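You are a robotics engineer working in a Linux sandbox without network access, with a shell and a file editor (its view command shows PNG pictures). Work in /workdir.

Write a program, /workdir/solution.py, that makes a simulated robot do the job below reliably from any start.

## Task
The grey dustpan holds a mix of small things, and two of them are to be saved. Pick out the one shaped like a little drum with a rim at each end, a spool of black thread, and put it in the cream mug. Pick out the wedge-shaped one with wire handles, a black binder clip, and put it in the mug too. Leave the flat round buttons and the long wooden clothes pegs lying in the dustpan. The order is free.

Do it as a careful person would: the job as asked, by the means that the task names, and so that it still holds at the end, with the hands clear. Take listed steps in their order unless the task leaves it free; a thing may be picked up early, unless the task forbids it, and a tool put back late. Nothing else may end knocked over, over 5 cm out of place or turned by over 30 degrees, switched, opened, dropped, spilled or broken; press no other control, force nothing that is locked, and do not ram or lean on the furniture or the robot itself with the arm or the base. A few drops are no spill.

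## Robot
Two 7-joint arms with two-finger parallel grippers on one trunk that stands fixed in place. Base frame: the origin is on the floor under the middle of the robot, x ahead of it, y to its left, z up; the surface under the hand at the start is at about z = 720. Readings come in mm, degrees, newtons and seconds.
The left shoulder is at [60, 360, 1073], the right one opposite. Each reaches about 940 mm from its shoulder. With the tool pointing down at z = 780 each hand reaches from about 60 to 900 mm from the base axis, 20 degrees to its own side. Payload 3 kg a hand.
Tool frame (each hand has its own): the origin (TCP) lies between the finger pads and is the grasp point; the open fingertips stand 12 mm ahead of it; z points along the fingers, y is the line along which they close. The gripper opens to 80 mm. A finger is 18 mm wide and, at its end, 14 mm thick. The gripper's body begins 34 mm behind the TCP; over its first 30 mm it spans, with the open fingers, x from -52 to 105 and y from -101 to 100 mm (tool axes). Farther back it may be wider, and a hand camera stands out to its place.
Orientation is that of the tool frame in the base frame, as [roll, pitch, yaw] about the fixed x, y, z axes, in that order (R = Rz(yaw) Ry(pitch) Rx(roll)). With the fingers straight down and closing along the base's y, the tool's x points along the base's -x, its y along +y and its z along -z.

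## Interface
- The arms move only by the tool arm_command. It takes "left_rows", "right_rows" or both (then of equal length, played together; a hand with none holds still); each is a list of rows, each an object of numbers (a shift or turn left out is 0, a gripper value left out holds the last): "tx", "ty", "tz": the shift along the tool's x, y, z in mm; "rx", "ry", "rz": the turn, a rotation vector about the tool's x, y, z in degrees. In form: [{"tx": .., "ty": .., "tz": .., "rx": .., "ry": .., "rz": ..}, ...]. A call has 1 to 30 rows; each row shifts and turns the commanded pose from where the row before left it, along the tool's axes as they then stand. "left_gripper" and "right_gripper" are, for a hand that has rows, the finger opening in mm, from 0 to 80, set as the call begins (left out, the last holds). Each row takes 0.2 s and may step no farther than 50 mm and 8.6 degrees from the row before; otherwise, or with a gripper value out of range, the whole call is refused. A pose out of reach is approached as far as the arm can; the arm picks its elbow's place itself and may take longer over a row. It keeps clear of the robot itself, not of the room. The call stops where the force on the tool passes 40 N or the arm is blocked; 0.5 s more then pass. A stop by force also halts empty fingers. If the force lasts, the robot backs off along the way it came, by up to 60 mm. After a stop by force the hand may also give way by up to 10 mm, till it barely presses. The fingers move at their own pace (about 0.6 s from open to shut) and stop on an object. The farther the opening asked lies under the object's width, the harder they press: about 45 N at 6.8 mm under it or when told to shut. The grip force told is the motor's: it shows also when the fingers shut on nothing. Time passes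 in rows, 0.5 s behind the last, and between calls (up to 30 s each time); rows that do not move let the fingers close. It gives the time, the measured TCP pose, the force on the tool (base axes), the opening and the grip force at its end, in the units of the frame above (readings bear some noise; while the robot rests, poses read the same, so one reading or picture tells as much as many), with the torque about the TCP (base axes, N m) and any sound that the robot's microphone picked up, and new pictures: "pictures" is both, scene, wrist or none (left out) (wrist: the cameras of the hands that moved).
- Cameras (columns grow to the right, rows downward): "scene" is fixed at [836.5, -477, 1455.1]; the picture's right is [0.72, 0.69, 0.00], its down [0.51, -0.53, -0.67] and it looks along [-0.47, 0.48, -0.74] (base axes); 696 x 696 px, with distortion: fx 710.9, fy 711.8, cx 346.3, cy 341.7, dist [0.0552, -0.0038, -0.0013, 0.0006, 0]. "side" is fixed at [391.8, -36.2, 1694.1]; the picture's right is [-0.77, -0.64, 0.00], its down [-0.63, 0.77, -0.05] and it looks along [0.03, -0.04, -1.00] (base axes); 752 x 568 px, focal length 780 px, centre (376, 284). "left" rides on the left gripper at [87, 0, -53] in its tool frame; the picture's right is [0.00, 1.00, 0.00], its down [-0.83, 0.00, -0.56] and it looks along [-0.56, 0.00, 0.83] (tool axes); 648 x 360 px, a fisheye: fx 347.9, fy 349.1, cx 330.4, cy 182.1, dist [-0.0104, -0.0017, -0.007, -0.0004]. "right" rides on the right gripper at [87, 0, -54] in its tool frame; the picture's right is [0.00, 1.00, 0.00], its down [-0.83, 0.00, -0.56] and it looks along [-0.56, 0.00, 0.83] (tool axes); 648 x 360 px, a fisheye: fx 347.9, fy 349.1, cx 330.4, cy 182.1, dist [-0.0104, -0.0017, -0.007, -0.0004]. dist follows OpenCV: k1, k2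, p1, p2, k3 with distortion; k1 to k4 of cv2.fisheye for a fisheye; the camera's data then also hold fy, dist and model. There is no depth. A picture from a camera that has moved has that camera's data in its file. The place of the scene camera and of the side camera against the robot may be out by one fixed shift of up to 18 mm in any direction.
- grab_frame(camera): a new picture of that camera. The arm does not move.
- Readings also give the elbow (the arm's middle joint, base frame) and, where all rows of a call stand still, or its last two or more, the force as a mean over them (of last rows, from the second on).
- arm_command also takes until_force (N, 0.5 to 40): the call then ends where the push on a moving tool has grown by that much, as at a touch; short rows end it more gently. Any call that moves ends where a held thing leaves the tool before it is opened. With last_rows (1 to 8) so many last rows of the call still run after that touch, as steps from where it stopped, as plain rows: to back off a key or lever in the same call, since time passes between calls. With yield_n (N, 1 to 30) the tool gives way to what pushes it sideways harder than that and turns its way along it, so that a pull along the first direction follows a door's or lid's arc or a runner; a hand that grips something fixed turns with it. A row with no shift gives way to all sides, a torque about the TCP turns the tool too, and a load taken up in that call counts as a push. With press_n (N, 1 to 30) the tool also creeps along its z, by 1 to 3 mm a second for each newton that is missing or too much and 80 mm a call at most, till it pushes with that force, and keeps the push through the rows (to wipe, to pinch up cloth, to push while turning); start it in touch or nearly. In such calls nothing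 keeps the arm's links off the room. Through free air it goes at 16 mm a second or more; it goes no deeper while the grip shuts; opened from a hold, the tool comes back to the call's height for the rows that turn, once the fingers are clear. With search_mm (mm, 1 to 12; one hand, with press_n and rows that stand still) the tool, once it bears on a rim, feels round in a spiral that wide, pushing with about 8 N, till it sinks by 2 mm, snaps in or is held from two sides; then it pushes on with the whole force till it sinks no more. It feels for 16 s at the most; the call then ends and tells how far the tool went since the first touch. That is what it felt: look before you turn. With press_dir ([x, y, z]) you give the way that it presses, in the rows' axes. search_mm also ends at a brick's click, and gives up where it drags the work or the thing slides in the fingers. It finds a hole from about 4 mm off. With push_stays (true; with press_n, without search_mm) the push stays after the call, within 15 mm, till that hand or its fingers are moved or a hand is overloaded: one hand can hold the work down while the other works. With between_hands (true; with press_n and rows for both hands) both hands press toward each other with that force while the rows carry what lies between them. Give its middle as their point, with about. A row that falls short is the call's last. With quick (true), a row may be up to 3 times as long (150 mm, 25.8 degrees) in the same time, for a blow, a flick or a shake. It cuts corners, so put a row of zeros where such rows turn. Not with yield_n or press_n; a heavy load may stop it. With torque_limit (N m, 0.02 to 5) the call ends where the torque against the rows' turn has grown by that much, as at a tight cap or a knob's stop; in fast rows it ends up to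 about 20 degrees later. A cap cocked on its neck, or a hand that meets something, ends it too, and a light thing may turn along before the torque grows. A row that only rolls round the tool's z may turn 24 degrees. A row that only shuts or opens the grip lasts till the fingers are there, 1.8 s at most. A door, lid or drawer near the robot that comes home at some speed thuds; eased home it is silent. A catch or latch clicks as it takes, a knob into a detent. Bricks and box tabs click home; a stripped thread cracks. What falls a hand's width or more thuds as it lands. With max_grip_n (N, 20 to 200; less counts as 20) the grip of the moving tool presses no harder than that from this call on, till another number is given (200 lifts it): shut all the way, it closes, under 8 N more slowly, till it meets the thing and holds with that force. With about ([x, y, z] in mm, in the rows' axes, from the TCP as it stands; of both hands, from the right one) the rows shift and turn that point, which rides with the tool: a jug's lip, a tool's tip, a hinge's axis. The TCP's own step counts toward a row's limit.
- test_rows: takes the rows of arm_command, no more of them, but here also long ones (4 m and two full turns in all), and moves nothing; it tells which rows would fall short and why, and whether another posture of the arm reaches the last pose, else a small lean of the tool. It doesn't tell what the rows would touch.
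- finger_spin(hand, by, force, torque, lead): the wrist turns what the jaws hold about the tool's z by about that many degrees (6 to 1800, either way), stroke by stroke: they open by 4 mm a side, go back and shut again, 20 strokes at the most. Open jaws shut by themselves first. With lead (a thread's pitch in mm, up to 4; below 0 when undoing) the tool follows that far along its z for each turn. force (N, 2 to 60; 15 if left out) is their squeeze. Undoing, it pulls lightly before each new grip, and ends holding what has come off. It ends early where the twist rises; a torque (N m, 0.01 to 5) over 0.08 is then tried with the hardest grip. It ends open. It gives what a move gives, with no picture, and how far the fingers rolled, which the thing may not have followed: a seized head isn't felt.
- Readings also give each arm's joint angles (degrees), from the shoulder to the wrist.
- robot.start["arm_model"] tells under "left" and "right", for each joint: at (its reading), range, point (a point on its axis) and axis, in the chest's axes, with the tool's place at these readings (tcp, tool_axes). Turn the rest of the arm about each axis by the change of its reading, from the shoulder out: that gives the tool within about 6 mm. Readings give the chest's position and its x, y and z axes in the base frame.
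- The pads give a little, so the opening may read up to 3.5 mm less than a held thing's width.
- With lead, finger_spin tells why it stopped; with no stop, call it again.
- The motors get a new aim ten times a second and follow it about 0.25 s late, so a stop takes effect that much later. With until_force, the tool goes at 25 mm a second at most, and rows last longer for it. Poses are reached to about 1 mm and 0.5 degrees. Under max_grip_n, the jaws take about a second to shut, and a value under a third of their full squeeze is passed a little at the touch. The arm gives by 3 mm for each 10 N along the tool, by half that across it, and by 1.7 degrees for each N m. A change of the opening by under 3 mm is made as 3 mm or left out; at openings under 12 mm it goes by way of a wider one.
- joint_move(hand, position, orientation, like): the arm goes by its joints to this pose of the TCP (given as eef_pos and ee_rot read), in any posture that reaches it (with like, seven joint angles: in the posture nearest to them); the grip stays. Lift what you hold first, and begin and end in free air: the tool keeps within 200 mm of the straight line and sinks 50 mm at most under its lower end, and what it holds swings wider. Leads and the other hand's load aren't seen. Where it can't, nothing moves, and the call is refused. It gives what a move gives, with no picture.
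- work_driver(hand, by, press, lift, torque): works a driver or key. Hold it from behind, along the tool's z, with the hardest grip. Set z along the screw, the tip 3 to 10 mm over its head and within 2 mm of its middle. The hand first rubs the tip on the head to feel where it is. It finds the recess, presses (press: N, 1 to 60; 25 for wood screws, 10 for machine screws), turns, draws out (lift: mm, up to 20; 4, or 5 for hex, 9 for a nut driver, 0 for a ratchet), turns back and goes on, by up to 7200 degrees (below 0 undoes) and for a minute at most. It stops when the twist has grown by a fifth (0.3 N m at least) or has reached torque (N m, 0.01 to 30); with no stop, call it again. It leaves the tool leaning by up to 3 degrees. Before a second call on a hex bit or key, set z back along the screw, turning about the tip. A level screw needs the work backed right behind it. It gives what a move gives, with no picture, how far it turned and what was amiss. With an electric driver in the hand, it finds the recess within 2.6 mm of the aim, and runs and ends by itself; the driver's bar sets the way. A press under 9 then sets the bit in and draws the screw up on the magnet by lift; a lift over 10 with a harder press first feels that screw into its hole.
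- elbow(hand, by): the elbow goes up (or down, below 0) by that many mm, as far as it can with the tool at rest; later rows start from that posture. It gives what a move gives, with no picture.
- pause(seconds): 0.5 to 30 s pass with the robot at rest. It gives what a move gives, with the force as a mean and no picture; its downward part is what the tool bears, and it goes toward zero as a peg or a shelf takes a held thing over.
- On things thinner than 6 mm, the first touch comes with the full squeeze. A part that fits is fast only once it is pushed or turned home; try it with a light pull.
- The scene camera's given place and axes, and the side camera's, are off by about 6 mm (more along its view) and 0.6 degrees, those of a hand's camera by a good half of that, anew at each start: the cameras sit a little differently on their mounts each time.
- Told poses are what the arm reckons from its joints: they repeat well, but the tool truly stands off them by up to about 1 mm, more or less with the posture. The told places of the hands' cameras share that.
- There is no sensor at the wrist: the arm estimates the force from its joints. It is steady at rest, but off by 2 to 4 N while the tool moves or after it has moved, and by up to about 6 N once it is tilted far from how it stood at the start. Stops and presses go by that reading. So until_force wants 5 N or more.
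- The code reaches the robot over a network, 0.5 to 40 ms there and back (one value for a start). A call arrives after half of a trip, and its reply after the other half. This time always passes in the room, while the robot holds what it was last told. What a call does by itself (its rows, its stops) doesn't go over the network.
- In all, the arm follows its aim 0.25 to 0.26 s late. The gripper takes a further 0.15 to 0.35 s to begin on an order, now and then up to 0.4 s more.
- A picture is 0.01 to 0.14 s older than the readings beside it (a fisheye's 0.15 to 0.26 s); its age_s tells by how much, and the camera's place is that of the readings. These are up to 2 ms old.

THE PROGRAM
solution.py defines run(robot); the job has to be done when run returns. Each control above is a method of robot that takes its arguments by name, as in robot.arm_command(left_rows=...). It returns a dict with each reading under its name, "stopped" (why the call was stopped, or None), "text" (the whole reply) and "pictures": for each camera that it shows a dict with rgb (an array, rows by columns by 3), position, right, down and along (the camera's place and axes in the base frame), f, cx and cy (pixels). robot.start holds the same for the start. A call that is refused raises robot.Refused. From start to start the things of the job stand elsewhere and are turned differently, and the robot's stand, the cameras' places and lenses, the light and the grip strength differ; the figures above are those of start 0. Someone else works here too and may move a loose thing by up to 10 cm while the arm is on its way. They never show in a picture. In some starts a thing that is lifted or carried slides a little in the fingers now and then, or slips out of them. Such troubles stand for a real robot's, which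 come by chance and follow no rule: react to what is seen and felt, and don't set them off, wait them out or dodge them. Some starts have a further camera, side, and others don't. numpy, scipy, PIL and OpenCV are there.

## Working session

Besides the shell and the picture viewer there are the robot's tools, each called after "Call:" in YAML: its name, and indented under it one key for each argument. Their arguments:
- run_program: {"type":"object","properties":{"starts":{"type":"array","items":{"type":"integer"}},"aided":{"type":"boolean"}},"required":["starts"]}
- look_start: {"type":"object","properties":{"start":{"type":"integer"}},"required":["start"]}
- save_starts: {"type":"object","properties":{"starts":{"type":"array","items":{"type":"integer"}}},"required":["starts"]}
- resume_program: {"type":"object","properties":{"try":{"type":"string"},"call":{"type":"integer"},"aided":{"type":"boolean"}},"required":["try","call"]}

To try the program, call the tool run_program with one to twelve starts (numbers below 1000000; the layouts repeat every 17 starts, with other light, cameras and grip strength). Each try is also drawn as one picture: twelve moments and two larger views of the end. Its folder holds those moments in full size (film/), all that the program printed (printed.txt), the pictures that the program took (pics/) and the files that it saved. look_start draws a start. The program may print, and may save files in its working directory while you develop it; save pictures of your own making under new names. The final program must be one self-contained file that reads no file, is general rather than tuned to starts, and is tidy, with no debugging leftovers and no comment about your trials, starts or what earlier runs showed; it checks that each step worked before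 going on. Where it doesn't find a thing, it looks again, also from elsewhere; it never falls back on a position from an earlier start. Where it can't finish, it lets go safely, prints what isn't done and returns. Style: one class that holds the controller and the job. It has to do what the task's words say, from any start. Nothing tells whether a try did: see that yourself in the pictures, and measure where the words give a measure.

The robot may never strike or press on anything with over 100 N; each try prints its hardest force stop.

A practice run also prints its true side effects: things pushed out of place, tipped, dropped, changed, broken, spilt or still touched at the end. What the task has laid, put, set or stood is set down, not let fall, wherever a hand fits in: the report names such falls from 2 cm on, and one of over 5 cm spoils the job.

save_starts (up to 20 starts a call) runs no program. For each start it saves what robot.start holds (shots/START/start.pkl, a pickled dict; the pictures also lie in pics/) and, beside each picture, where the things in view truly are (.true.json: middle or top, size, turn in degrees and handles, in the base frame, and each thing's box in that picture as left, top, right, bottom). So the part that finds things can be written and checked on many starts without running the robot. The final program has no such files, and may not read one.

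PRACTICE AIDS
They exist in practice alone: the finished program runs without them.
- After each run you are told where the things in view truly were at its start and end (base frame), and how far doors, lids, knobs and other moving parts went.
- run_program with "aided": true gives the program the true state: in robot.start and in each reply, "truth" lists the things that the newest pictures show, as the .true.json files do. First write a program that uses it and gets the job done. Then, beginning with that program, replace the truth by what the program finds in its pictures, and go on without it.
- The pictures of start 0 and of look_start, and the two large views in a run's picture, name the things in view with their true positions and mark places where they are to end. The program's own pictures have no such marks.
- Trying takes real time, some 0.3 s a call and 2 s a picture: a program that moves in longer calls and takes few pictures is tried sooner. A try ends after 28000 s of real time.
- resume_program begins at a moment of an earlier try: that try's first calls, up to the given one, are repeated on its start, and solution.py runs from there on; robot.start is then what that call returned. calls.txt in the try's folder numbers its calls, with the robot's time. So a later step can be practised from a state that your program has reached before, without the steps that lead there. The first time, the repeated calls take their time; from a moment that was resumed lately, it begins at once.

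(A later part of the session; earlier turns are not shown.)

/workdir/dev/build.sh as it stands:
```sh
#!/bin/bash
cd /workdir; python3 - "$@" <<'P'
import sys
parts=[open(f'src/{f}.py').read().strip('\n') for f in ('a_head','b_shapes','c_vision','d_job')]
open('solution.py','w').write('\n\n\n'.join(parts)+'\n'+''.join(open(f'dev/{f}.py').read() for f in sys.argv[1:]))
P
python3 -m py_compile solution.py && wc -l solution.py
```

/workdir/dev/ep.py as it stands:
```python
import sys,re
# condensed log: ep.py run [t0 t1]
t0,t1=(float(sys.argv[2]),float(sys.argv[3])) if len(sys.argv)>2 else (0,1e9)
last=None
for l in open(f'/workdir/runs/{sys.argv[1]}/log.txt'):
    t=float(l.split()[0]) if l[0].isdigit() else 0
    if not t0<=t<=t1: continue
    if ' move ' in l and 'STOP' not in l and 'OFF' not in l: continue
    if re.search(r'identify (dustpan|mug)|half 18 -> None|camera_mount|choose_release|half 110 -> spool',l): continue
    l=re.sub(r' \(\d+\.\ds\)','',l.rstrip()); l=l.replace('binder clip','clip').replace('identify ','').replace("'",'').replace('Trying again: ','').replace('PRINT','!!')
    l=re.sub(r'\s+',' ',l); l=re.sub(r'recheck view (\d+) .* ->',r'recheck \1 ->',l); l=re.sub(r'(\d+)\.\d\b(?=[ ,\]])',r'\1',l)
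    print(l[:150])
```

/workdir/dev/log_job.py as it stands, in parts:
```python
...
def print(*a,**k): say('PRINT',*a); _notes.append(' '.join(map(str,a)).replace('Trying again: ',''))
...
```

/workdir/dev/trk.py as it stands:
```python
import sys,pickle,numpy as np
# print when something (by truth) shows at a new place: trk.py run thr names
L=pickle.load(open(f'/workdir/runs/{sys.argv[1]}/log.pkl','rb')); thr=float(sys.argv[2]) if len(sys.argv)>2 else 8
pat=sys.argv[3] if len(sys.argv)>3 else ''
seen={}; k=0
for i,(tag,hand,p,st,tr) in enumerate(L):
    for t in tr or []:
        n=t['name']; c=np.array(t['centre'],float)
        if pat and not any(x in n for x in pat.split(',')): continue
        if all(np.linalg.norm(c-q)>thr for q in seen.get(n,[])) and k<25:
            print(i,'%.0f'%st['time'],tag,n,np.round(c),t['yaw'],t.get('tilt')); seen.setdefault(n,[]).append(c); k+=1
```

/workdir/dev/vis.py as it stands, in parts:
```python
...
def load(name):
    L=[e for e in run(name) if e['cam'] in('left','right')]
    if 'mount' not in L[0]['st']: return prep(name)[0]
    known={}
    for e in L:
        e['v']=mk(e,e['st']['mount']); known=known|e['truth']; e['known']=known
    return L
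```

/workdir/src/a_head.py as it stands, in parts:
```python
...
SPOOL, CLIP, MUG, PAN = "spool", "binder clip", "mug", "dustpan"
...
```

Call:
run_program:
  starts: [318,319,320,321,322,4001,4002,4003,4004,4005,4006,4007]

```text
start 318: the program ran to its end; ended at 356 s after 129 calls; force stops 0; side effects: none; picture: runs/019_start318/film.png
truly, at the start (base frame, mm): thread spool middle [590.0, 10.0, 745.0], turned 90.0 degrees; mug middle [679.0, -245.0, 767.0], turned 53.0 degrees; binder clip middle [650.0, 90.0, 732.0], turned 90.0 degrees; clothes peg middle [580.0, 131.0, 729.0], turned 90.0 degrees; button middle [580.0, 80.0, 726.0], turned 90.0 degrees; dustpan middle [658.0, 50.0, 752.0], turned 180.0 degrees; marker pen middle [400.0, -340.0, 729.0], turned 102.0 degrees; tape dispenser middle [390.0, -150.0, 756.0], turned 82.0 degrees; button middle [650.0, 30.0, 725.0], turned 90.0 degrees
truly, at the end (base frame, mm): thread spool middle [662.0, -264.0, 748.0], turned 58.0 degrees; mug middle [679.0, -245.0, 767.0], turned 53.0 degrees; binder clip middle [681.0, -241.0, 752.0], turned 145.0 degrees; marker pen middle [400.0, -340.0, 729.0], turned 102.0 degrees; tape dispenser middle [390.0, -150.0, 756.0], turned 82.0 degrees
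truly, parts that move: M pouch zip pull turns from 0 (shut) to 175 (open) degrees: -0 at the start, -0 to -0 on the way, -0 at the end; M pouch zip slider slides from 191 (shut) to 0 (open) mm: 0 at the start, 0 to 0 on the way, 0 at the end
Trying again: the binder clip seems to have moved.
The binder clip is hard to get at.
Trying again: the fingers met something beside the binder clip.
Trying again: the fingers met something beside the binder clip.
The spool and the binder clip are in the mug.

start 319: the program ran to its end; ended at 206 s after 80 calls; force stops 0; side effects: none; picture: runs/019_start319/film.png
truly, at the start (base frame, mm): thread spool middle [590.0, 110.0, 745.0], turned 90.0 degrees; mug middle [738.0, -144.0, 767.0], turned -58.0 degrees; binder clip middle [650.0, 190.0, 732.0], turned 90.0 degrees; clothes peg middle [580.0, 231.0, 729.0], turned 90.0 degrees; button middle [580.0, 180.0, 726.0], turned 90.0 degrees; dustpan middle [658.0, 150.0, 752.0], turned -180.0 degrees; button middle [570.0, 60.0, 726.0], turned 90.0 degrees; button middle [650.0, 130.0, 725.0], turned 90.0 degrees; marker pen middle [400.0, -240.0, 729.0], turned 102.0 degrees; clothes peg middle [660.0, 70.0, 728.0], turned 90.0 degrees
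truly, at the end (base frame, mm): thread spool middle [741.0, -125.0, 754.0], turned 64.0 degrees; mug middle [738.0, -144.0, 767.0], turned -58.0 degrees; binder clip middle [728.0, -128.0, 735.0], turned -70.0 degrees; marker pen middle [400.0, -240.0, 729.0], turned 102.0 degrees; clothes peg middle [580.0, 231.0, 729.0], turned 90.0 degrees
truly, parts that move: M pouch zip pull turns from 0 (shut) to 175 (open) degrees: -0 at the start, -0 to -0 on the way, -0 at the end; M pouch zip slider slides from 191 (shut) to 0 (open) mm: 0 at the start, 0 to 0 on the way, 0 at the end; L pouch zip pull turns from 0 (shut) to 175 (open) degrees: -0 at the start, -0 to -0 on the way, -0 at the end; L pouch zip slider slides from 191 (shut) to 0 (open) mm: 0 at the start, 0 to 0 on the way, 0 at the end
The spool and the binder clip are in the mug.

start 320: the program ran to its end; ended at 196 s after 76 calls; force stops 0; side effects: none; picture: runs/019_start320/film.png
truly, at the start (base frame, mm): thread spool middle [590.0, 110.0, 745.0], turned 90.0 degrees; mug middle [605.0, -155.0, 767.0], turned 102.0 degrees; binder clip middle [650.0, 190.0, 732.0], turned 90.0 degrees; clothes peg middle [580.0, 231.0, 729.0], turned 90.0 degrees; button middle [580.0, 180.0, 726.0], turned 90.0 degrees; dustpan middle [658.0, 150.0, 752.0], turned -180.0 degrees; button middle [650.0, 130.0, 725.0], turned 90.0 degrees; clothes peg middle [660.0, 70.0, 728.0], turned 90.0 degrees; button middle [570.0, 60.0, 726.0], turned 90.0 degrees
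truly, at the end (base frame, mm): thread spool middle [600.0, -157.0, 754.0], turned 64.0 degrees; mug middle [605.0, -155.0, 767.0], turned 102.0 degrees; binder clip middle [606.0, -173.0, 735.0], turned 52.0 degrees; marker pen middle [400.0, -240.0, 729.0], turned 102.0 degrees; clothes peg middle [580.0, 231.0, 729.0], turned 90.0 degrees
truly, parts that move: M pouch zip pull turns from 0 (shut) to 175 (open) degrees: -0 at the start, -0 to -0 on the way, -0 at the end; M pouch zip slider slides from 191 (shut) to 0 (open) mm: 0 at the start, 0 to 0 on the way, 0 at the end; L pouch zip pull turns from 0 (shut) to 175 (open) degrees: -0 at the start, -0 to -0 on the way, -0 at the end; L pouch zip slider slides from 191 (shut) to 0 (open) mm: 0 at the start, 0 to 0 on the way, 0 at the end
Trying again: the binder clip seems to have moved.
Trying again: the mug has moved.
The spool and the binder clip are in the mug.

start 321: the program ran to its end; ended at 293 s after 107 calls; force stops 0; side effects: none; picture: runs/019_start321/film.png
truly, at the start (base frame, mm): thread spool middle [590.0, 10.0, 745.0], turned 90.0 degrees; mug middle [738.0, -180.0, 767.0], turned 29.0 degrees; binder clip middle [650.0, 90.0, 732.0], turned 90.0 degrees; clothes peg middle [580.0, 131.0, 729.0], turned 90.0 degrees; button middle [580.0, 80.0, 726.0], turned 90.0 degrees; dustpan middle [658.0, 50.0, 752.0], turned 180.0 degrees; tape dispenser middle [390.0, -150.0, 756.0], turned 82.0 degrees; button middle [650.0, 30.0, 725.0], turned 90.0 degrees; button middle [570.0, -40.0, 726.0], turned 90.0 degrees; marker pen middle [400.0, -340.0, 729.0], turned 102.0 degrees; clothes peg middle [660.0, -30.0, 728.0], turned 90.0 degrees
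truly, at the end (base frame, mm): thread spool middle [711.0, -194.0, 741.0], turned 23.0 degrees; mug middle [738.0, -180.0, 767.0], turned 29.0 degrees; binder clip middle [739.0, -193.0, 752.0], turned 127.0 degrees; marker pen middle [400.0, -340.0, 729.0], turned 102.0 degrees; tape dispenser middle [390.0, -150.0, 756.0], turned 82.0 degrees
truly, parts that move: M pouch zip pull turns from 0 (shut) to 175 (open) degrees: -0 at the start, -0 to -0 on the way, -0 at the end; M pouch zip slider slides from 191 (shut) to 0 (open) mm: 0 at the start, 0 to 0 on the way, 0 at the end; L pouch zip pull turns from 0 (shut) to 175 (open) degrees: -0 at the start, -0 to -0 on the way, -0 at the end; L pouch zip slider slides from 191 (shut) to 0 (open) mm: 0 at the start, 0 to 0 on the way, 0 at the end
Trying again: the binder clip seems to have moved.
The binder clip is hard to get at.
Trying again: the binder clip seems to have moved.
The spool and the binder clip are in the mug.

start 322: the program ran to its end; ended at 245 s after 92 calls; force stops 0; side effects: none; picture: runs/019_start322/film.png
truly, at the start (base frame, mm): thread spool middle [590.0, 110.0, 745.0], turned 90.0 degrees; mug middle [638.0, -209.0, 767.0], turned -170.0 degrees; binder clip middle [650.0, 190.0, 732.0], turned 90.0 degrees; clothes peg middle [580.0, 231.0, 729.0], turned 90.0 degrees; button middle [580.0, 180.0, 726.0], turned 90.0 degrees; dustpan middle [658.0, 150.0, 752.0], turned -180.0 degrees; button middle [650.0, 130.0, 725.0], turned 90.0 degrees; marker pen middle [400.0, -240.0, 729.0], turned 102.0 degrees; clothes peg middle [660.0, 70.0, 728.0], turned 90.0 degrees; button middle [570.0, 60.0, 726.0], turned 90.0 degrees; tape dispenser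 middle [390.0, -50.0, 756.0], turned 82.0 degrees
truly, at the end (base frame, mm): thread spool middle [645.0, -211.0, 741.0], turned 30.0 degrees; mug middle [639.0, -209.0, 767.0], turned -170.0 degrees; binder clip middle [665.0, -203.0, 752.0], turned 130.0 degrees; marker pen middle [400.0, -240.0, 729.0], turned 102.0 degrees; clothes peg middle [580.0, 231.0, 729.0], turned 90.0 degrees
truly, parts that move: M pouch zip pull turns from 0 (shut) to 175 (open) degrees: -0 at the start, -0 to -0 on the way, -0 at the end; M pouch zip slider slides from 191 (shut) to 0 (open) mm: 0 at the start, 0 to 0 on the way, 0 at the end
Trying again: the binder clip seems to have moved.
The binder clip is hard to get at.
The spool and the binder clip are in the mug.

start 4001: the program ran to its end; ended at 122 s after 51 calls; force stops 0; side effects: none; picture: runs/019_start4001/film.png
truly, at the start (base frame, mm): thread spool middle [540.0, 60.0, 745.0], turned 90.0 degrees; mug middle [600.0, -212.0, 767.0], turned 5.0 degrees; binder clip middle [600.0, 140.0, 732.0], turned 90.0 degrees; clothes peg middle [530.0, 181.0, 729.0], turned 90.0 degrees; button middle [530.0, 130.0, 726.0], turned 90.0 degrees; dustpan middle [608.0, 100.0, 752.0], turned 180.0 degrees; button middle [600.0, 80.0, 725.0], turned 90.0 degrees; button middle [520.0, 10.0, 726.0], turned 90.0 degrees; clothes peg middle [610.0, 20.0, 728.0], turned 90.0 degrees; marker pen middle [350.0, -290.0, 729.0], turned 102.0 degrees
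truly, at the end (base frame, mm): thread spool middle [565.0, -210.0, 754.0], turned 112.0 degrees; mug middle [600.0, -212.0, 767.0], turned 5.0 degrees; binder clip middle [585.0, -215.0, 735.0], turned 101.0 degrees; marker pen middle [350.0, -290.0, 729.0], turned 102.0 degrees; clothes peg middle [530.0, 181.0, 729.0], turned 90.0 degrees
truly, parts that move: M pouch zip pull turns from 0 (shut) to 175 (open) degrees: -0 at the start, -0 to -0 on the way, -0 at the end; M pouch zip slider slides from 191 (shut) to 0 (open) mm: 0 at the start, 0 to 0 on the way, 0 at the end; L pouch zip slider slides from 191 (shut) to 0 (open) mm: 0 at the start, 0 to 0 on the way, 0 at the end
The spool and the binder clip are in the mug.

start 4002: the program ran to its end; ended at 241 s after 93 calls; force stops 0; side effects: none; picture: runs/019_start4002/film.png
truly, at the start (base frame, mm): thread spool middle [590.0, 110.0, 745.0], turned 90.0 degrees; mug middle [606.0, -231.0, 767.0], turned -60.0 degrees; binder clip middle [650.0, 190.0, 732.0], turned 90.0 degrees; clothes peg middle [580.0, 231.0, 729.0], turned 90.0 degrees; button middle [580.0, 180.0, 726.0], turned 90.0 degrees; marker pen middle [400.0, -240.0, 729.0], turned 102.0 degrees; dustpan middle [658.0, 150.0, 752.0], turned -180.0 degrees; button middle [570.0, 60.0, 726.0], turned 90.0 degrees; button middle [650.0, 130.0, 725.0], turned 90.0 degrees
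truly, at the end (base frame, mm): thread spool middle [585.0, -216.0, 741.0], turned 6.0 degrees; mug middle [606.0, -231.0, 767.0], turned -60.0 degrees; binder clip middle [598.0, -220.0, 750.0], turned 102.0 degrees; marker pen middle [400.0, -240.0, 729.0], turned 102.0 degrees; clothes peg middle [580.0, 231.0, 729.0], turned 90.0 degrees
truly, parts that move: M pouch zip pull turns from 0 (shut) to 175 (open) degrees: -0 at the start, -0 to -0 on the way, -0 at the end; M pouch zip slider slides from 191 (shut) to 0 (open) mm: 0 at the start, 0 to 0 on the way, 0 at the end; L pouch zip slider slides from 191 (shut) to 0 (open) mm: 0 at the start, 0 to 0 on the way, 0 at the end
Trying again: the binder clip seems to have moved.
The binder clip is hard to get at.
The spool and the binder clip are in the mug.

start 4003: the program ran to its end; ended at 122 s after 51 calls; force stops 0; side effects: none; picture: runs/019_start4003/film.png
truly, at the start (base frame, mm): thread spool middle [540.0, 60.0, 745.0], turned 90.0 degrees; mug middle [612.0, -240.0, 767.0], turned -1.0 degrees; binder clip middle [600.0, 140.0, 732.0], turned 90.0 degrees; clothes peg middle [530.0, 181.0, 729.0], turned 90.0 degrees; marker pen middle [350.0, -290.0, 729.0], turned 102.0 degrees; button middle [530.0, 130.0, 726.0], turned 90.0 degrees; dustpan middle [608.0, 100.0, 752.0], turned 180.0 degrees; tape dispenser middle [340.0, -100.0, 756.0], turned 82.0 degrees; button middle [600.0, 80.0, 725.0], turned 90.0 degrees; button middle [520.0, 10.0, 726.0], turned 90.0 degrees; clothes peg middle [610.0, 20.0, 728.0], turned 90.0 degrees
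truly, at the end (base frame, mm): thread spool middle [579.0, -249.0, 754.0], turned 68.0 degrees; mug middle [612.0, -240.0, 767.0], turned -1.0 degrees; binder clip middle [591.0, -240.0, 735.0], turned 103.0 degrees; marker pen middle [350.0, -290.0, 729.0], turned 102.0 degrees; clothes peg middle [530.0, 181.0, 729.0], turned 90.0 degrees
truly, parts that move: M pouch zip pull turns from 0 (shut) to 175 (open) degrees: -0 at the start, -0 to -0 on the way, -0 at the end; M pouch zip slider slides from 191 (shut) to 0 (open) mm: 0 at the start, 0 to 0 on the way, 0 at the end
The spool and the binder clip are in the mug.

start 4004: the program ran to its end; ended at 124 s after 51 calls; force stops 0; side effects: none; picture: runs/019_start4004/film.png
truly, at the start (base frame, mm): thread spool middle [590.0, 60.0, 745.0], turned 90.0 degrees; mug middle [653.0, -278.0, 767.0], turned 35.0 degrees; binder clip middle [650.0, 140.0, 732.0], turned 90.0 degrees; marker pen middle [400.0, -290.0, 729.0], turned 102.0 degrees; clothes peg middle [580.0, 181.0, 729.0], turned 90.0 degrees; button middle [580.0, 130.0, 726.0], turned 90.0 degrees; dustpan middle [658.0, 100.0, 752.0], turned -180.0 degrees; tape dispenser middle [390.0, -100.0, 756.0], turned 82.0 degrees; button middle [570.0, 10.0, 726.0], turned 90.0 degrees; clothes peg middle [660.0, 20.0, 728.0], turned 90.0 degrees; button middle [650.0, 80.0, 725.0], turned 90.0 degrees
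truly, at the end (base frame, mm): thread spool middle [631.0, -301.0, 756.0], turned 91.0 degrees; mug middle [653.0, -279.0, 767.0], turned 35.0 degrees; binder clip middle [639.0, -285.0, 735.0], turned 81.0 degrees; marker pen middle [400.0, -290.0, 729.0], turned 102.0 degrees
truly, parts that move: M pouch zip pull turns from 0 (shut) to 175 (open) degrees: -0 at the start, -0 to -0 on the way, -0 at the end; M pouch zip slider slides from 191 (shut) to 0 (open) mm: 0 at the start, 0 to 0 on the way, 0 at the end; L pouch zip slider slides from 191 (shut) to 0 (open) mm: 0 at the start, 0 to 0 on the way, 0 at the end
The spool and the binder clip are in the mug.

start 4005: the program ran to its end; ended at 298 s after 113 calls; force stops 0; side effects: none; picture: runs/019_start4005/film.png
truly, at the start (base frame, mm): thread spool middle [590.0, 110.0, 745.0], turned 90.0 degrees; mug middle [628.0, -225.0, 767.0], turned 144.0 degrees; binder clip middle [650.0, 190.0, 732.0], turned 90.0 degrees; clothes peg middle [580.0, 231.0, 729.0], turned 90.0 degrees; button middle [580.0, 180.0, 726.0], turned 90.0 degrees; dustpan middle [658.0, 150.0, 752.0], turned -180.0 degrees; button middle [650.0, 130.0, 725.0], turned 90.0 degrees; clothes peg middle [660.0, 70.0, 728.0], turned 90.0 degrees; button middle [570.0, 60.0, 726.0], turned 90.0 degrees
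truly, at the end (base frame, mm): thread spool middle [635.0, -219.0, 754.0], turned 62.0 degrees; mug middle [628.0, -225.0, 767.0], turned 144.0 degrees; binder clip middle [639.0, -235.0, 729.0], turned -141.0 degrees; marker pen middle [400.0, -240.0, 729.0], turned 102.0 degrees; clothes peg middle [580.0, 231.0, 729.0], turned 90.0 degrees
truly, parts that move: M pouch zip pull turns from 0 (shut) to 175 (open) degrees: -0 at the start, -0 to -0 on the way, -0 at the end; M pouch zip slider slides from 191 (shut) to 0 (open) mm: 0 at the start, 0 to 0 on the way, 0 at the end; L pouch zip pull turns from 0 (shut) to 175 (open) degrees: -0 at the start, -0 to -0 on the way, -0 at the end; L pouch zip slider slides from 191 (shut) to 0 (open) mm: 0 at the start, 0 to 0 on the way, 0 at the end
Trying again: the binder clip slipped out of the fingers.
Trying again: the binder clip slipped out of the fingers.
Trying again: the binder clip slipped out of the fingers.
The spool and the binder clip are in the mug.

start 4006: the program ran to its end; ended at 131 s after 53 calls; force stops 0; side effects: none; picture: runs/019_start4006/film.png
truly, at the start (base frame, mm): thread spool middle [590.0, 60.0, 745.0], turned 90.0 degrees; mug middle [629.0, -105.0, 767.0], turned -99.0 degrees; binder clip middle [650.0, 140.0, 732.0], turned 90.0 degrees; marker pen middle [400.0, -290.0, 729.0], turned 102.0 degrees; clothes peg middle [580.0, 181.0, 729.0], turned 90.0 degrees; button middle [580.0, 130.0, 726.0], turned 90.0 degrees; dustpan middle [658.0, 100.0, 752.0], turned 180.0 degrees; tape dispenser middle [390.0, -100.0, 756.0], turned 82.0 degrees; button middle [650.0, 80.0, 725.0], turned 90.0 degrees; button middle [570.0, 10.0, 726.0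], turned 90.0 degrees; clothes peg middle [660.0, 20.0, 728.0], turned 90.0 degrees
truly, at the end (base frame, mm): thread spool middle [623.0, -82.0, 747.0], turned 62.0 degrees; mug middle [629.0, -105.0, 767.0], turned -99.0 degrees; binder clip middle [634.0, -88.0, 735.0], turned 58.0 degrees; marker pen middle [400.0, -290.0, 729.0], turned 102.0 degrees
truly, parts that move: M pouch zip pull turns from 0 (shut) to 175 (open) degrees: -0 at the start, -0 to -0 on the way, -0 at the end; M pouch zip slider slides from 191 (shut) to 0 (open) mm: 0 at the start, 0 to 0 on the way, 0 at the end
The spool and the binder clip are in the mug.

start 4007: the program ran to its end; ended at 122 s after 51 calls; force stops 0; side effects: none; picture: runs/019_start4007/film.png
truly, at the start (base frame, mm): thread spool middle [590.0, 10.0, 745.0], turned 90.0 degrees; mug middle [679.0, -244.0, 767.0], turned 53.0 degrees; binder clip middle [650.0, 90.0, 732.0], turned 90.0 degrees; clothes peg middle [580.0, 131.0, 729.0], turned 90.0 degrees; button middle [580.0, 80.0, 726.0], turned 90.0 degrees; dustpan middle [658.0, 50.0, 752.0], turned -180.0 degrees; marker pen middle [400.0, -340.0, 729.0], turned 102.0 degrees; tape dispenser middle [390.0, -150.0, 756.0], turned 82.0 degrees; button middle [650.0, 30.0, 725.0], turned 90.0 degrees; button middle [570.0, -40.0, 726.0], turned 90.0 degrees; clothes peg middle [660.0, -30.0, 728.0], turned 90.0 degrees
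truly, at the end (base frame, mm): thread spool middle [665.0, -269.0, 742.0], turned 52.0 degrees; mug middle [679.0, -244.0, 767.0], turned 53.0 degrees; binder clip middle [671.0, -260.0, 735.0], turned 121.0 degrees; marker pen middle [400.0, -340.0, 729.0], turned 102.0 degrees; tape dispenser middle [390.0, -150.0, 756.0], turned 82.0 degrees
truly, parts that move: M pouch zip slider slides from 191 (shut) to 0 (open) mm: 0 at the start, 0 to 0 on the way, 0 at the end; M pouch zip pull turns from 0 (shut) to 175 (open) degrees: -0 at the start, -0 to -0 on the way, -0 at the end; L pouch zip slider slides from 191 (shut) to 0 (open) mm: 0 at the start, 0 to 0 on the way, 0 at the end
The spool and the binder clip are in the mug.
```

```bash
cd /workdir; cat > dev/inmug.py <<'E'
import sys,numpy as np
# lines: start  mugx mugy mugyaw  spool xyz  clip xyz
for l in sys.stdin:
    s,mx,my,a,*r=map(float,l.split()); c=np.array([mx,my])-19*np.array([np.cos(np.radians(a)),np.sin(np.radians(a))])
    d=[np.hypot(*(np.array(r[k:k+2])-c)) for k in(0,3)]
    print(int(s),'spool %.0f mm off axis z %d | clip %.0f mm z %d'%(d[0],r[2],d[1],r[5]),'IN' if max(d)<30 and max(r[2],r[5])<790 and min(r[2],r[5])>726 else 'CHECK')
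E
python3 dev/inmug.py <<'E'
318 679 -245 53 662 -264 748 681 -241 752
319 738 -144 -58 741 -125 754 728 -128 735
320 605 -155 102 600 -157 754 606 -173 735
321 738 -180 29 711 -194 741 739 -193 752
322 639 -209 -170 645 -211 741 665 -203 752
4001 600 -212 5 565 -210 754 585 -215 735
4002 606 -231 -60 585 -216 741 598 -220 750
4003 612 -240 -1 579 -249 754 591 -240 735
4004 653 -279 35 631 -301 756 639 -285 735
4005 628 -225 144 635 -219 754 639 -235 729
4006 629 -105 -99 623 -82 747 634 -88 735
4007 679 -244 53 665 -269 742 671 -260 735
E
ls runs/019_start318/pics | wc -l; ls runs/019_start318/pics | tr '\n' ' ' | cut -c1-900; python3 dev/ep.py 018_start215 | grep -E "choose_plan|GRASP|!!|half 25" | cut -c1-140
```

```text
318 spool 7 mm off axis z 748 | clip 23 mm z 752 IN
319 spool 13 mm off axis z 754 | clip 0 mm z 735 IN
320 spool 19 mm off axis z 754 | clip 3 mm z 735 IN
321 spool 11 mm off axis z 741 | clip 18 mm z 752 IN
322 spool 14 mm off axis z 741 | clip 8 mm z 752 IN
4001 spool 16 mm off axis z 754 | clip 4 mm z 735 IN
4002 spool 12 mm off axis z 741 | clip 6 mm z 750 IN
4003 spool 17 mm off axis z 754 | clip 2 mm z 735 IN
4004 spool 13 mm off axis z 756 | clip 5 mm z 735 IN
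4005 spool 19 mm off axis z 754 | clip 5 mm z 729 IN
4006 spool 10 mm off axis z 747 | clip 3 mm z 735 IN
4007 spool 10 mm off axis z 742 | clip 4 mm z 735 IN
98
000_left.json 000_left.png 000_right.json 000_right.png 000_scene.json 000_scene.png 000_side.json 000_side.png 003_left.json 003_left.png 006_left.json 006_left.png 010_right.json 010_right.png 013_right.json 013_right.png 016_right.json 016_right.png 018_right.json 018_right.png 021_right.json 021_right.png 025_right.json 025_right.png 030_left.json 030_left.png 033_left.json 033_left.png 037_right.json 037_right.png 040_right.json 040_right.png 042_right.json 042_right.png 045_right.json 045_right.png 047_right.json 047_right.png 050_right.json 050_right.png 054_right.json 054_right.png 060_right.json 060_right.png 063_right.json 063_right.png 067_right.json 067_right.png 070_right.json 070_right.png 072_right.json 072_right.png 074_right.json 074_right.png 078_right.json 078_right.png 086_left.json 086_left.png 088_left.json 088_left.png 092_right.json 092_right.png 094_right.json 09
52 clip views [4, 5, 6] half 25 -> clip0 [665 141 723] yaw 0 score 0.61
52 choose_plan {hand: left, tcp: [666, 141, 738], yaw: 0, pitch: 0, width: 32, opening: 46, cost: 0.4}
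52 choose_plan {hand: right, tcp: [666, 141, 739], yaw: 0, pitch: 12, width: 32, opening: 46, cost: 2.4}
52 GRASP {hand: left, tcp: [666, 141, 738], yaw: 0, pitch: 0, width: 32, opening: 46, cost: 0.4}
62 !! the clip seems to have moved.
91 clip views [10, 11, 12] half 25 -> clip0 [651 190 723] yaw 4 score 0.64
91 choose_plan {hand: left, tcp: [635, 194, 737], yaw: -86, pitch: 0, width: 52, opening: 66, cost: 38.5}
91 choose_plan {hand: right, tcp: [652, 190, 754], yaw: 48, pitch: 12, width: 0, opening: 0, shift: [-6, -13, 0], cost: 63.2}
91 !! The clip is hard to get at.
107 spool views [13, 14, 15] half 25 -> spool0 [590 59 723] yaw 0 score 0.75
107 choose_plan {hand: right, tcp: [590, 59, 756], yaw: 60, pitch: 0, width: 28, opening: 42, cost: 0.2}
107 choose_plan {hand: left, tcp: [590, 59, 756], yaw: -60, pitch: 0, width: 28, opening: 42, cost: 0.2}
107 GRASP {hand: right, tcp: [590, 59, 756], yaw: 60, pitch: 0, width: 28, opening: 42, cost: 0.2}
152 clip views [20, 21, 22] half 25 -> clip0 [651 190 723] yaw 4 score 0.63
152 choose_plan {hand: left, tcp: [635, 194, 737], yaw: -86, pitch: 0, width: 52, opening: 66, cost: 38.5}
152 choose_plan {hand: right, tcp: [652, 190, 754], yaw: 49, pitch: 12, width: 0, opening: 0, shift: [-15, -31, 0], cost: 60.0}
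152 GRASP {hand: left, tcp: [635, 194, 737], yaw: -86, pitch: 0, width: 52, opening: 66, cost: 38.5}
196 !! The spool and the clip are in the mug.
```

View /workdir/runs/019_start318/film.png

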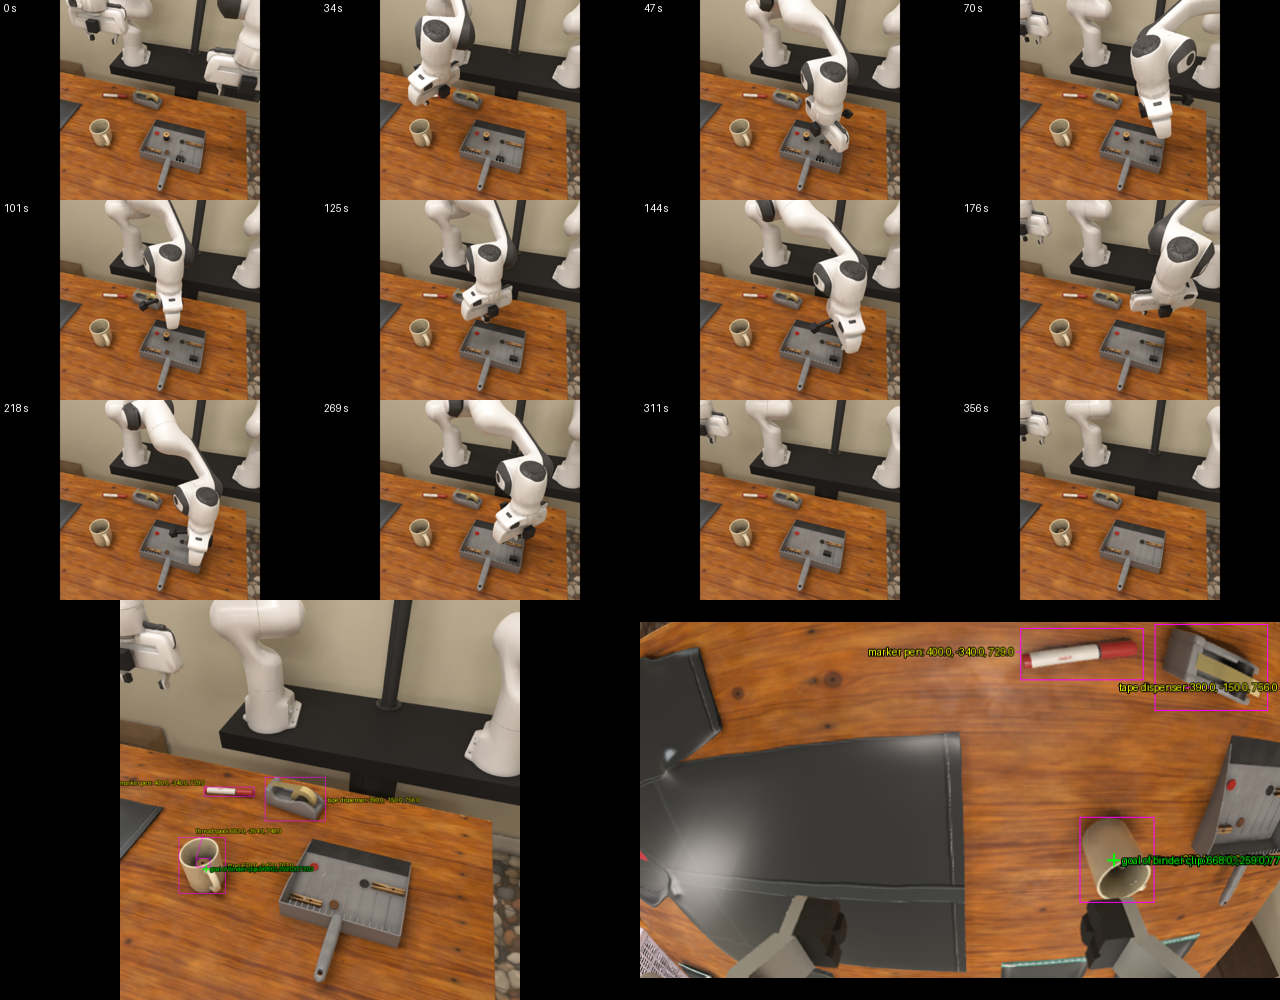

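```bash
cd /workdir; cp solution.py dev/final_v1.py; cp -r src src_v5; dev/build.sh log_job
```

```text
1151 solution.py
```

Call:
run_program:
  starts: [318,321]
  aided: true

```text
start 318: the program ran to its end; ended at 123 s after 51 calls; force stops 0; side effects: none; picture: runs/020_start318/film.png
truly, at the start (base frame, mm): thread spool middle [590.0, 10.0, 745.0], turned 90.0 degrees; mug middle [679.0, -245.0, 767.0], turned 53.0 degrees; binder clip middle [650.0, 90.0, 732.0], turned 90.0 degrees; clothes peg middle [580.0, 131.0, 729.0], turned 90.0 degrees; button middle [580.0, 80.0, 726.0], turned 90.0 degrees; dustpan middle [658.0, 50.0, 752.0], turned 180.0 degrees; marker pen middle [400.0, -340.0, 729.0], turned 102.0 degrees; tape dispenser middle [390.0, -150.0, 756.0], turned 82.0 degrees; button middle [650.0, 30.0, 725.0], turned 90.0 degrees
truly, at the end (base frame, mm): thread spool middle [656.0, -259.0, 744.0], turned -169.0 degrees; mug middle [679.0, -245.0, 767.0], turned 53.0 degrees; binder clip middle [667.0, -266.0, 735.0], turned 113.0 degrees; marker pen middle [400.0, -340.0, 729.0], turned 102.0 degrees; tape dispenser middle [390.0, -150.0, 756.0], turned 82.0 degrees
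truly, parts that move: M pouch zip pull turns from 0 (shut) to 175 (open) degrees: -0 at the start, -0 to -0 on the way, -0 at the end; M pouch zip slider slides from 191 (shut) to 0 (open) mm: 0 at the start, 0 to 0 on the way, 0 at the end
pictures 18 cpu 23 1 ['The spool and the binder clip are in the mug.']

start 321: the program ran to its end; ended at 125 s after 51 calls; force stops 0; side effects: none; picture: runs/020_start321/film.png
truly, at the start (base frame, mm): thread spool middle [590.0, 10.0, 745.0], turned 90.0 degrees; mug middle [738.0, -180.0, 767.0], turned 29.0 degrees; binder clip middle [650.0, 90.0, 732.0], turned 90.0 degrees; clothes peg middle [580.0, 131.0, 729.0], turned 90.0 degrees; button middle [580.0, 80.0, 726.0], turned 90.0 degrees; dustpan middle [658.0, 50.0, 752.0], turned 180.0 degrees; tape dispenser middle [390.0, -150.0, 756.0], turned 82.0 degrees; button middle [650.0, 30.0, 725.0], turned 90.0 degrees; button middle [570.0, -40.0, 726.0], turned 90.0 degrees; marker pen middle [400.0, -340.0, 729.0], turned 102.0 degrees; clothes peg middle [660.0, -30.0, 728.0], turned 90.0 degrees
truly, at the end (base frame, mm): thread spool middle [711.0, -191.0, 741.0], turned 20.0 degrees; mug middle [737.0, -180.0, 767.0], turned 30.0 degrees; binder clip middle [725.0, -189.0, 735.0], turned 102.0 degrees; marker pen middle [400.0, -340.0, 729.0], turned 102.0 degrees; tape dispenser middle [390.0, -150.0, 756.0], turned 82.0 degrees
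truly, parts that move: M pouch zip pull turns from 0 (shut) to 175 (open) degrees: -0 at the start, -0 to -0 on the way, -0 at the end; M pouch zip slider slides from 191 (shut) to 0 (open) mm: 0 at the start, 0 to 0 on the way, 0 at the end; L pouch zip pull turns from 0 (shut) to 175 (open) degrees: -0 at the start, -0 to -0 on the way, -0 at the end; L pouch zip slider slides from 191 (shut) to 0 (open) mm: 0 at the start, 0 to 0 on the way, 0 at the end
pictures 18 cpu 23 1 ['The spool and the binder clip are in the mug.']
```

```bash
cd /workdir; cp dev/final_v1.py solution.py; for s in 318 321; do echo == $s; python3 dev/ep.py 020_start$s | grep -E "TRUTH clip|GRASP|DRAG|!!|STOP|grip 0|clip views .* half 25|recheck.*None" | cut -c1-135; python3 dev/trk.py 020_start$s 3 dustpan; done
```

```text
== 318
46 clip views [4, 5, 6] half 25 -> clip0 [664 89 723] yaw 0 score 0.61
46 TRUTH clip [650, 90, 732] yaw 90 tilt 0
46 GRASP {hand: right, tcp: [665, 89, 738], yaw: 0, pitch: 0, width: 32, opening: 46, cost: 0.6}
62 grip 0 31 35.5
89 GRASP {hand: right, tcp: [589, 9, 756], yaw: 45, pitch: 0, width: 28, opening: 42, cost: 0.2}
103 grip 0 16 34.6
123 !! The spool and the clip are in the mug.
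0 4 overview dustpan [658.  50. 752.] 180.0 0
== 321
46 clip views [4, 5, 6] half 25 -> clip0 [665 89 723] yaw -0 score 0.61
46 TRUTH clip [650, 90, 732] yaw 90 tilt 0
46 GRASP {hand: right, tcp: [666, 89, 738], yaw: -0, pitch: 0, width: 32, opening: 46, cost: 0.6}
61 grip 0 31 37.2
88 GRASP {hand: right, tcp: [590, 9, 756], yaw: 45, pitch: 0, width: 28, opening: 42, cost: 0.2}
102 grip 0 16 36.4
125 !! The spool and the clip are in the mug.
0 5 overview dustpan [658.  50. 752.] 180.0 0
```

```bash
cd /workdir; sed -n 58,66p runs/019_start318/calls.txt; cat > dev/exp4.py <<'E'

# ================= dev only: only the clip, any plan
ROUNDS=((0.0,np.inf),)
class ClipOnly(LogJob):
    def save(s,name): return name==SPOOL or super().save(name)
def run(robot): ClipOnly(robot).run()
E
dev/build.sh log_job exp4
```

```text
58 150.3 s grab_frame
59 156.8 s arm_command
60 162.1 s arm_command
61 162.2 s grab_frame
62 164.8 s arm_command
63 166.2 s arm_command
64 168.7 s arm_command
65 173.2 s arm_command
66 176.1 s arm_command
1157 solution.py
```

Call:
resume_program:
  try: "runs/019_start318"
  call: 62
  aided: true

```text
start 318: the program ran to its end; ended at 433 s after 89 calls; force stops 0; side effects: none; picture: runs/021_start318/film.png
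truly, at the start (base frame, mm): thread spool middle [590.0, 10.0, 745.0], turned 90.0 degrees; mug middle [679.0, -245.0, 767.0], turned 53.0 degrees; binder clip middle [650.0, 90.0, 732.0], turned 90.0 degrees; clothes peg middle [580.0, 131.0, 729.0], turned 90.0 degrees; button middle [580.0, 80.0, 726.0], turned 90.0 degrees; dustpan middle [658.0, 50.0, 752.0], turned 180.0 degrees; marker pen middle [400.0, -340.0, 729.0], turned 102.0 degrees; tape dispenser middle [390.0, -150.0, 756.0], turned 82.0 degrees; button middle [650.0, 30.0, 725.0], turned 90.0 degrees
truly, at the end (base frame, mm): thread spool middle [666.0, -261.0, 748.0], turned 53.0 degrees; mug middle [679.0, -245.0, 767.0], turned 53.0 degrees; binder clip middle [653.0, -275.0, 794.0], turned -93.0 degrees; marker pen middle [400.0, -340.0, 729.0], turned 102.0 degrees; tape dispenser middle [390.0, -150.0, 756.0], turned 82.0 degrees
truly, parts that move: M pouch zip pull turns from 0 (shut) to 175 (open) degrees: -0 at the start, -0 to -0 on the way, -0 at the end; M pouch zip slider slides from 191 (shut) to 0 (open) mm: 0 at the start, 0 to 0 on the way, 0 at the end
pictures 29 cpu 74 3 ['The spool and the binder clip are in the mug.']
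```

```bash
cd /workdir; cp dev/final_v1.py solution.py; r=$(ls runs | tail -1); echo $r; python3 dev/ep.py $r | grep -E "TRUTH clip|GRASP|DRAG|!!|STOP|grip 0|clip views .* half 25|recheck.*None" | cut -c1-150; python3 dev/trk.py $r 3 dustpan; grep -m1 "identify dustpan" runs/$r/log.txt
```

```text
021_start318
222 clip views [4, 5, 6] half 25 -> clip0 [646 141. 723] yaw 3 score 0.59
222 TRUTH clip [632, 141, 732] yaw 93 tilt 0
222 GRASP {hand: right, tcp: [630, 140, 737], yaw: 92, pitch: 0, width: 52, opening: 66, cost: 36.3}
237 right move [631. 139 737] 93 0 err 8 0 gap 65 F [-0, 2, 1] STOP
238 !! the fingers met something beside the clip.
278 clip views [10, 11, 12] half 25 -> clip0 [646 140 723] yaw 3 score 0.60
278 TRUTH clip [632, 141, 732] yaw 93 tilt 0
278 GRASP {hand: right, tcp: [630, 140, 737], yaw: 92, pitch: 0, width: 52, opening: 66, cost: 50.3}
293 right move [630 139 737] 93 0 err 8 0 gap 65 F [-2, 2, 1] STOP
294 !! the fingers met something beside the clip.
334 clip views [16, 17, 18] half 25 -> clip0 [646 141. 723] yaw 3 score 0.61
334 TRUTH clip [632, 141, 732] yaw 93 tilt 0
334 DRAG {hand: right, tcp: [647, 141, 752], yaw: 47, pitch: 0, width: 0, opening: 0, shift: [-16, -31, 0], cost: 54.6}
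349 right move [647 140 747] None 0 err 4 0 gap 0 F [0, 2, 0] STOP
399 clip views [22, 23, 24] half 25 -> clip0 [632 115 723] yaw 351 score 0.66
399 TRUTH clip [618, 119, 732] yaw 81 tilt 0
399 GRASP {hand: right, tcp: [633, 115, 738], yaw: -8, pitch: 0, width: 32, opening: 40, cost: 5.2}
413 grip 0 31 34.7
433 !! The spool and the clip are in the mug.
0 175 overview dustpan [658.  50. 752.] 180.0 0
178.7   identify dustpan views [0, 1] half 165 -> dustpan0 [593.2  53.4 720. ] yaw -0 score 0.81 (1.9s)
```

```bash
cd /workdir; python3 - <<'E'
import pickle,numpy as np,cv2
L=pickle.load(open('/workdir/runs/021_start318/log.pkl','rb'))
for i in (-3,-2,-1):
    print(L[i][0],L[i][3]['right_eef_pos'],[(t['name'],t['centre'],t['tilt'],t['foot_top_z']) for t in L[i][4] if t['name'] in('binder clip','thread spool')])
a=cv2.resize(cv2.imdecode(L[-1][2]['rgb'],1)[60:300,210:450,::-1],None,fx=2,fy=2,interpolation=cv2.INTER_CUBIC)
f=cv2.imread('/workdir/runs/021_start318/film.png')[600:1000]
cv2.imwrite('dev/m.png',np.hstack([a,cv2.resize(f[200:360,150:310],(480,480),interpolation=cv2.INTER_CUBIC)]))
E
```

```text
deliver [681.5, -257.9, 885.3] [('thread spool', [668.0, -259.0, 748.0], 0, [727.0, 770.0]), ('binder clip', [667.0, -260.0, 877.0], 2, [867.0, 886.0])]
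deliver [681.5, -256.6, 830.2] [('thread spool', [668.0, -259.0, 748.0], 0, [727.0, 770.0]), ('binder clip', [667.0, -259.0, 822.0], 2, [812.0, 831.0])]
in_mug [707.2, -252.6, 898.5] [('thread spool', [666.0, -261.0, 748.0], 0, [727.0, 770.0]), ('binder clip', [653.0, -275.0, 794.0], 104, [764.0, 825.0])]
```

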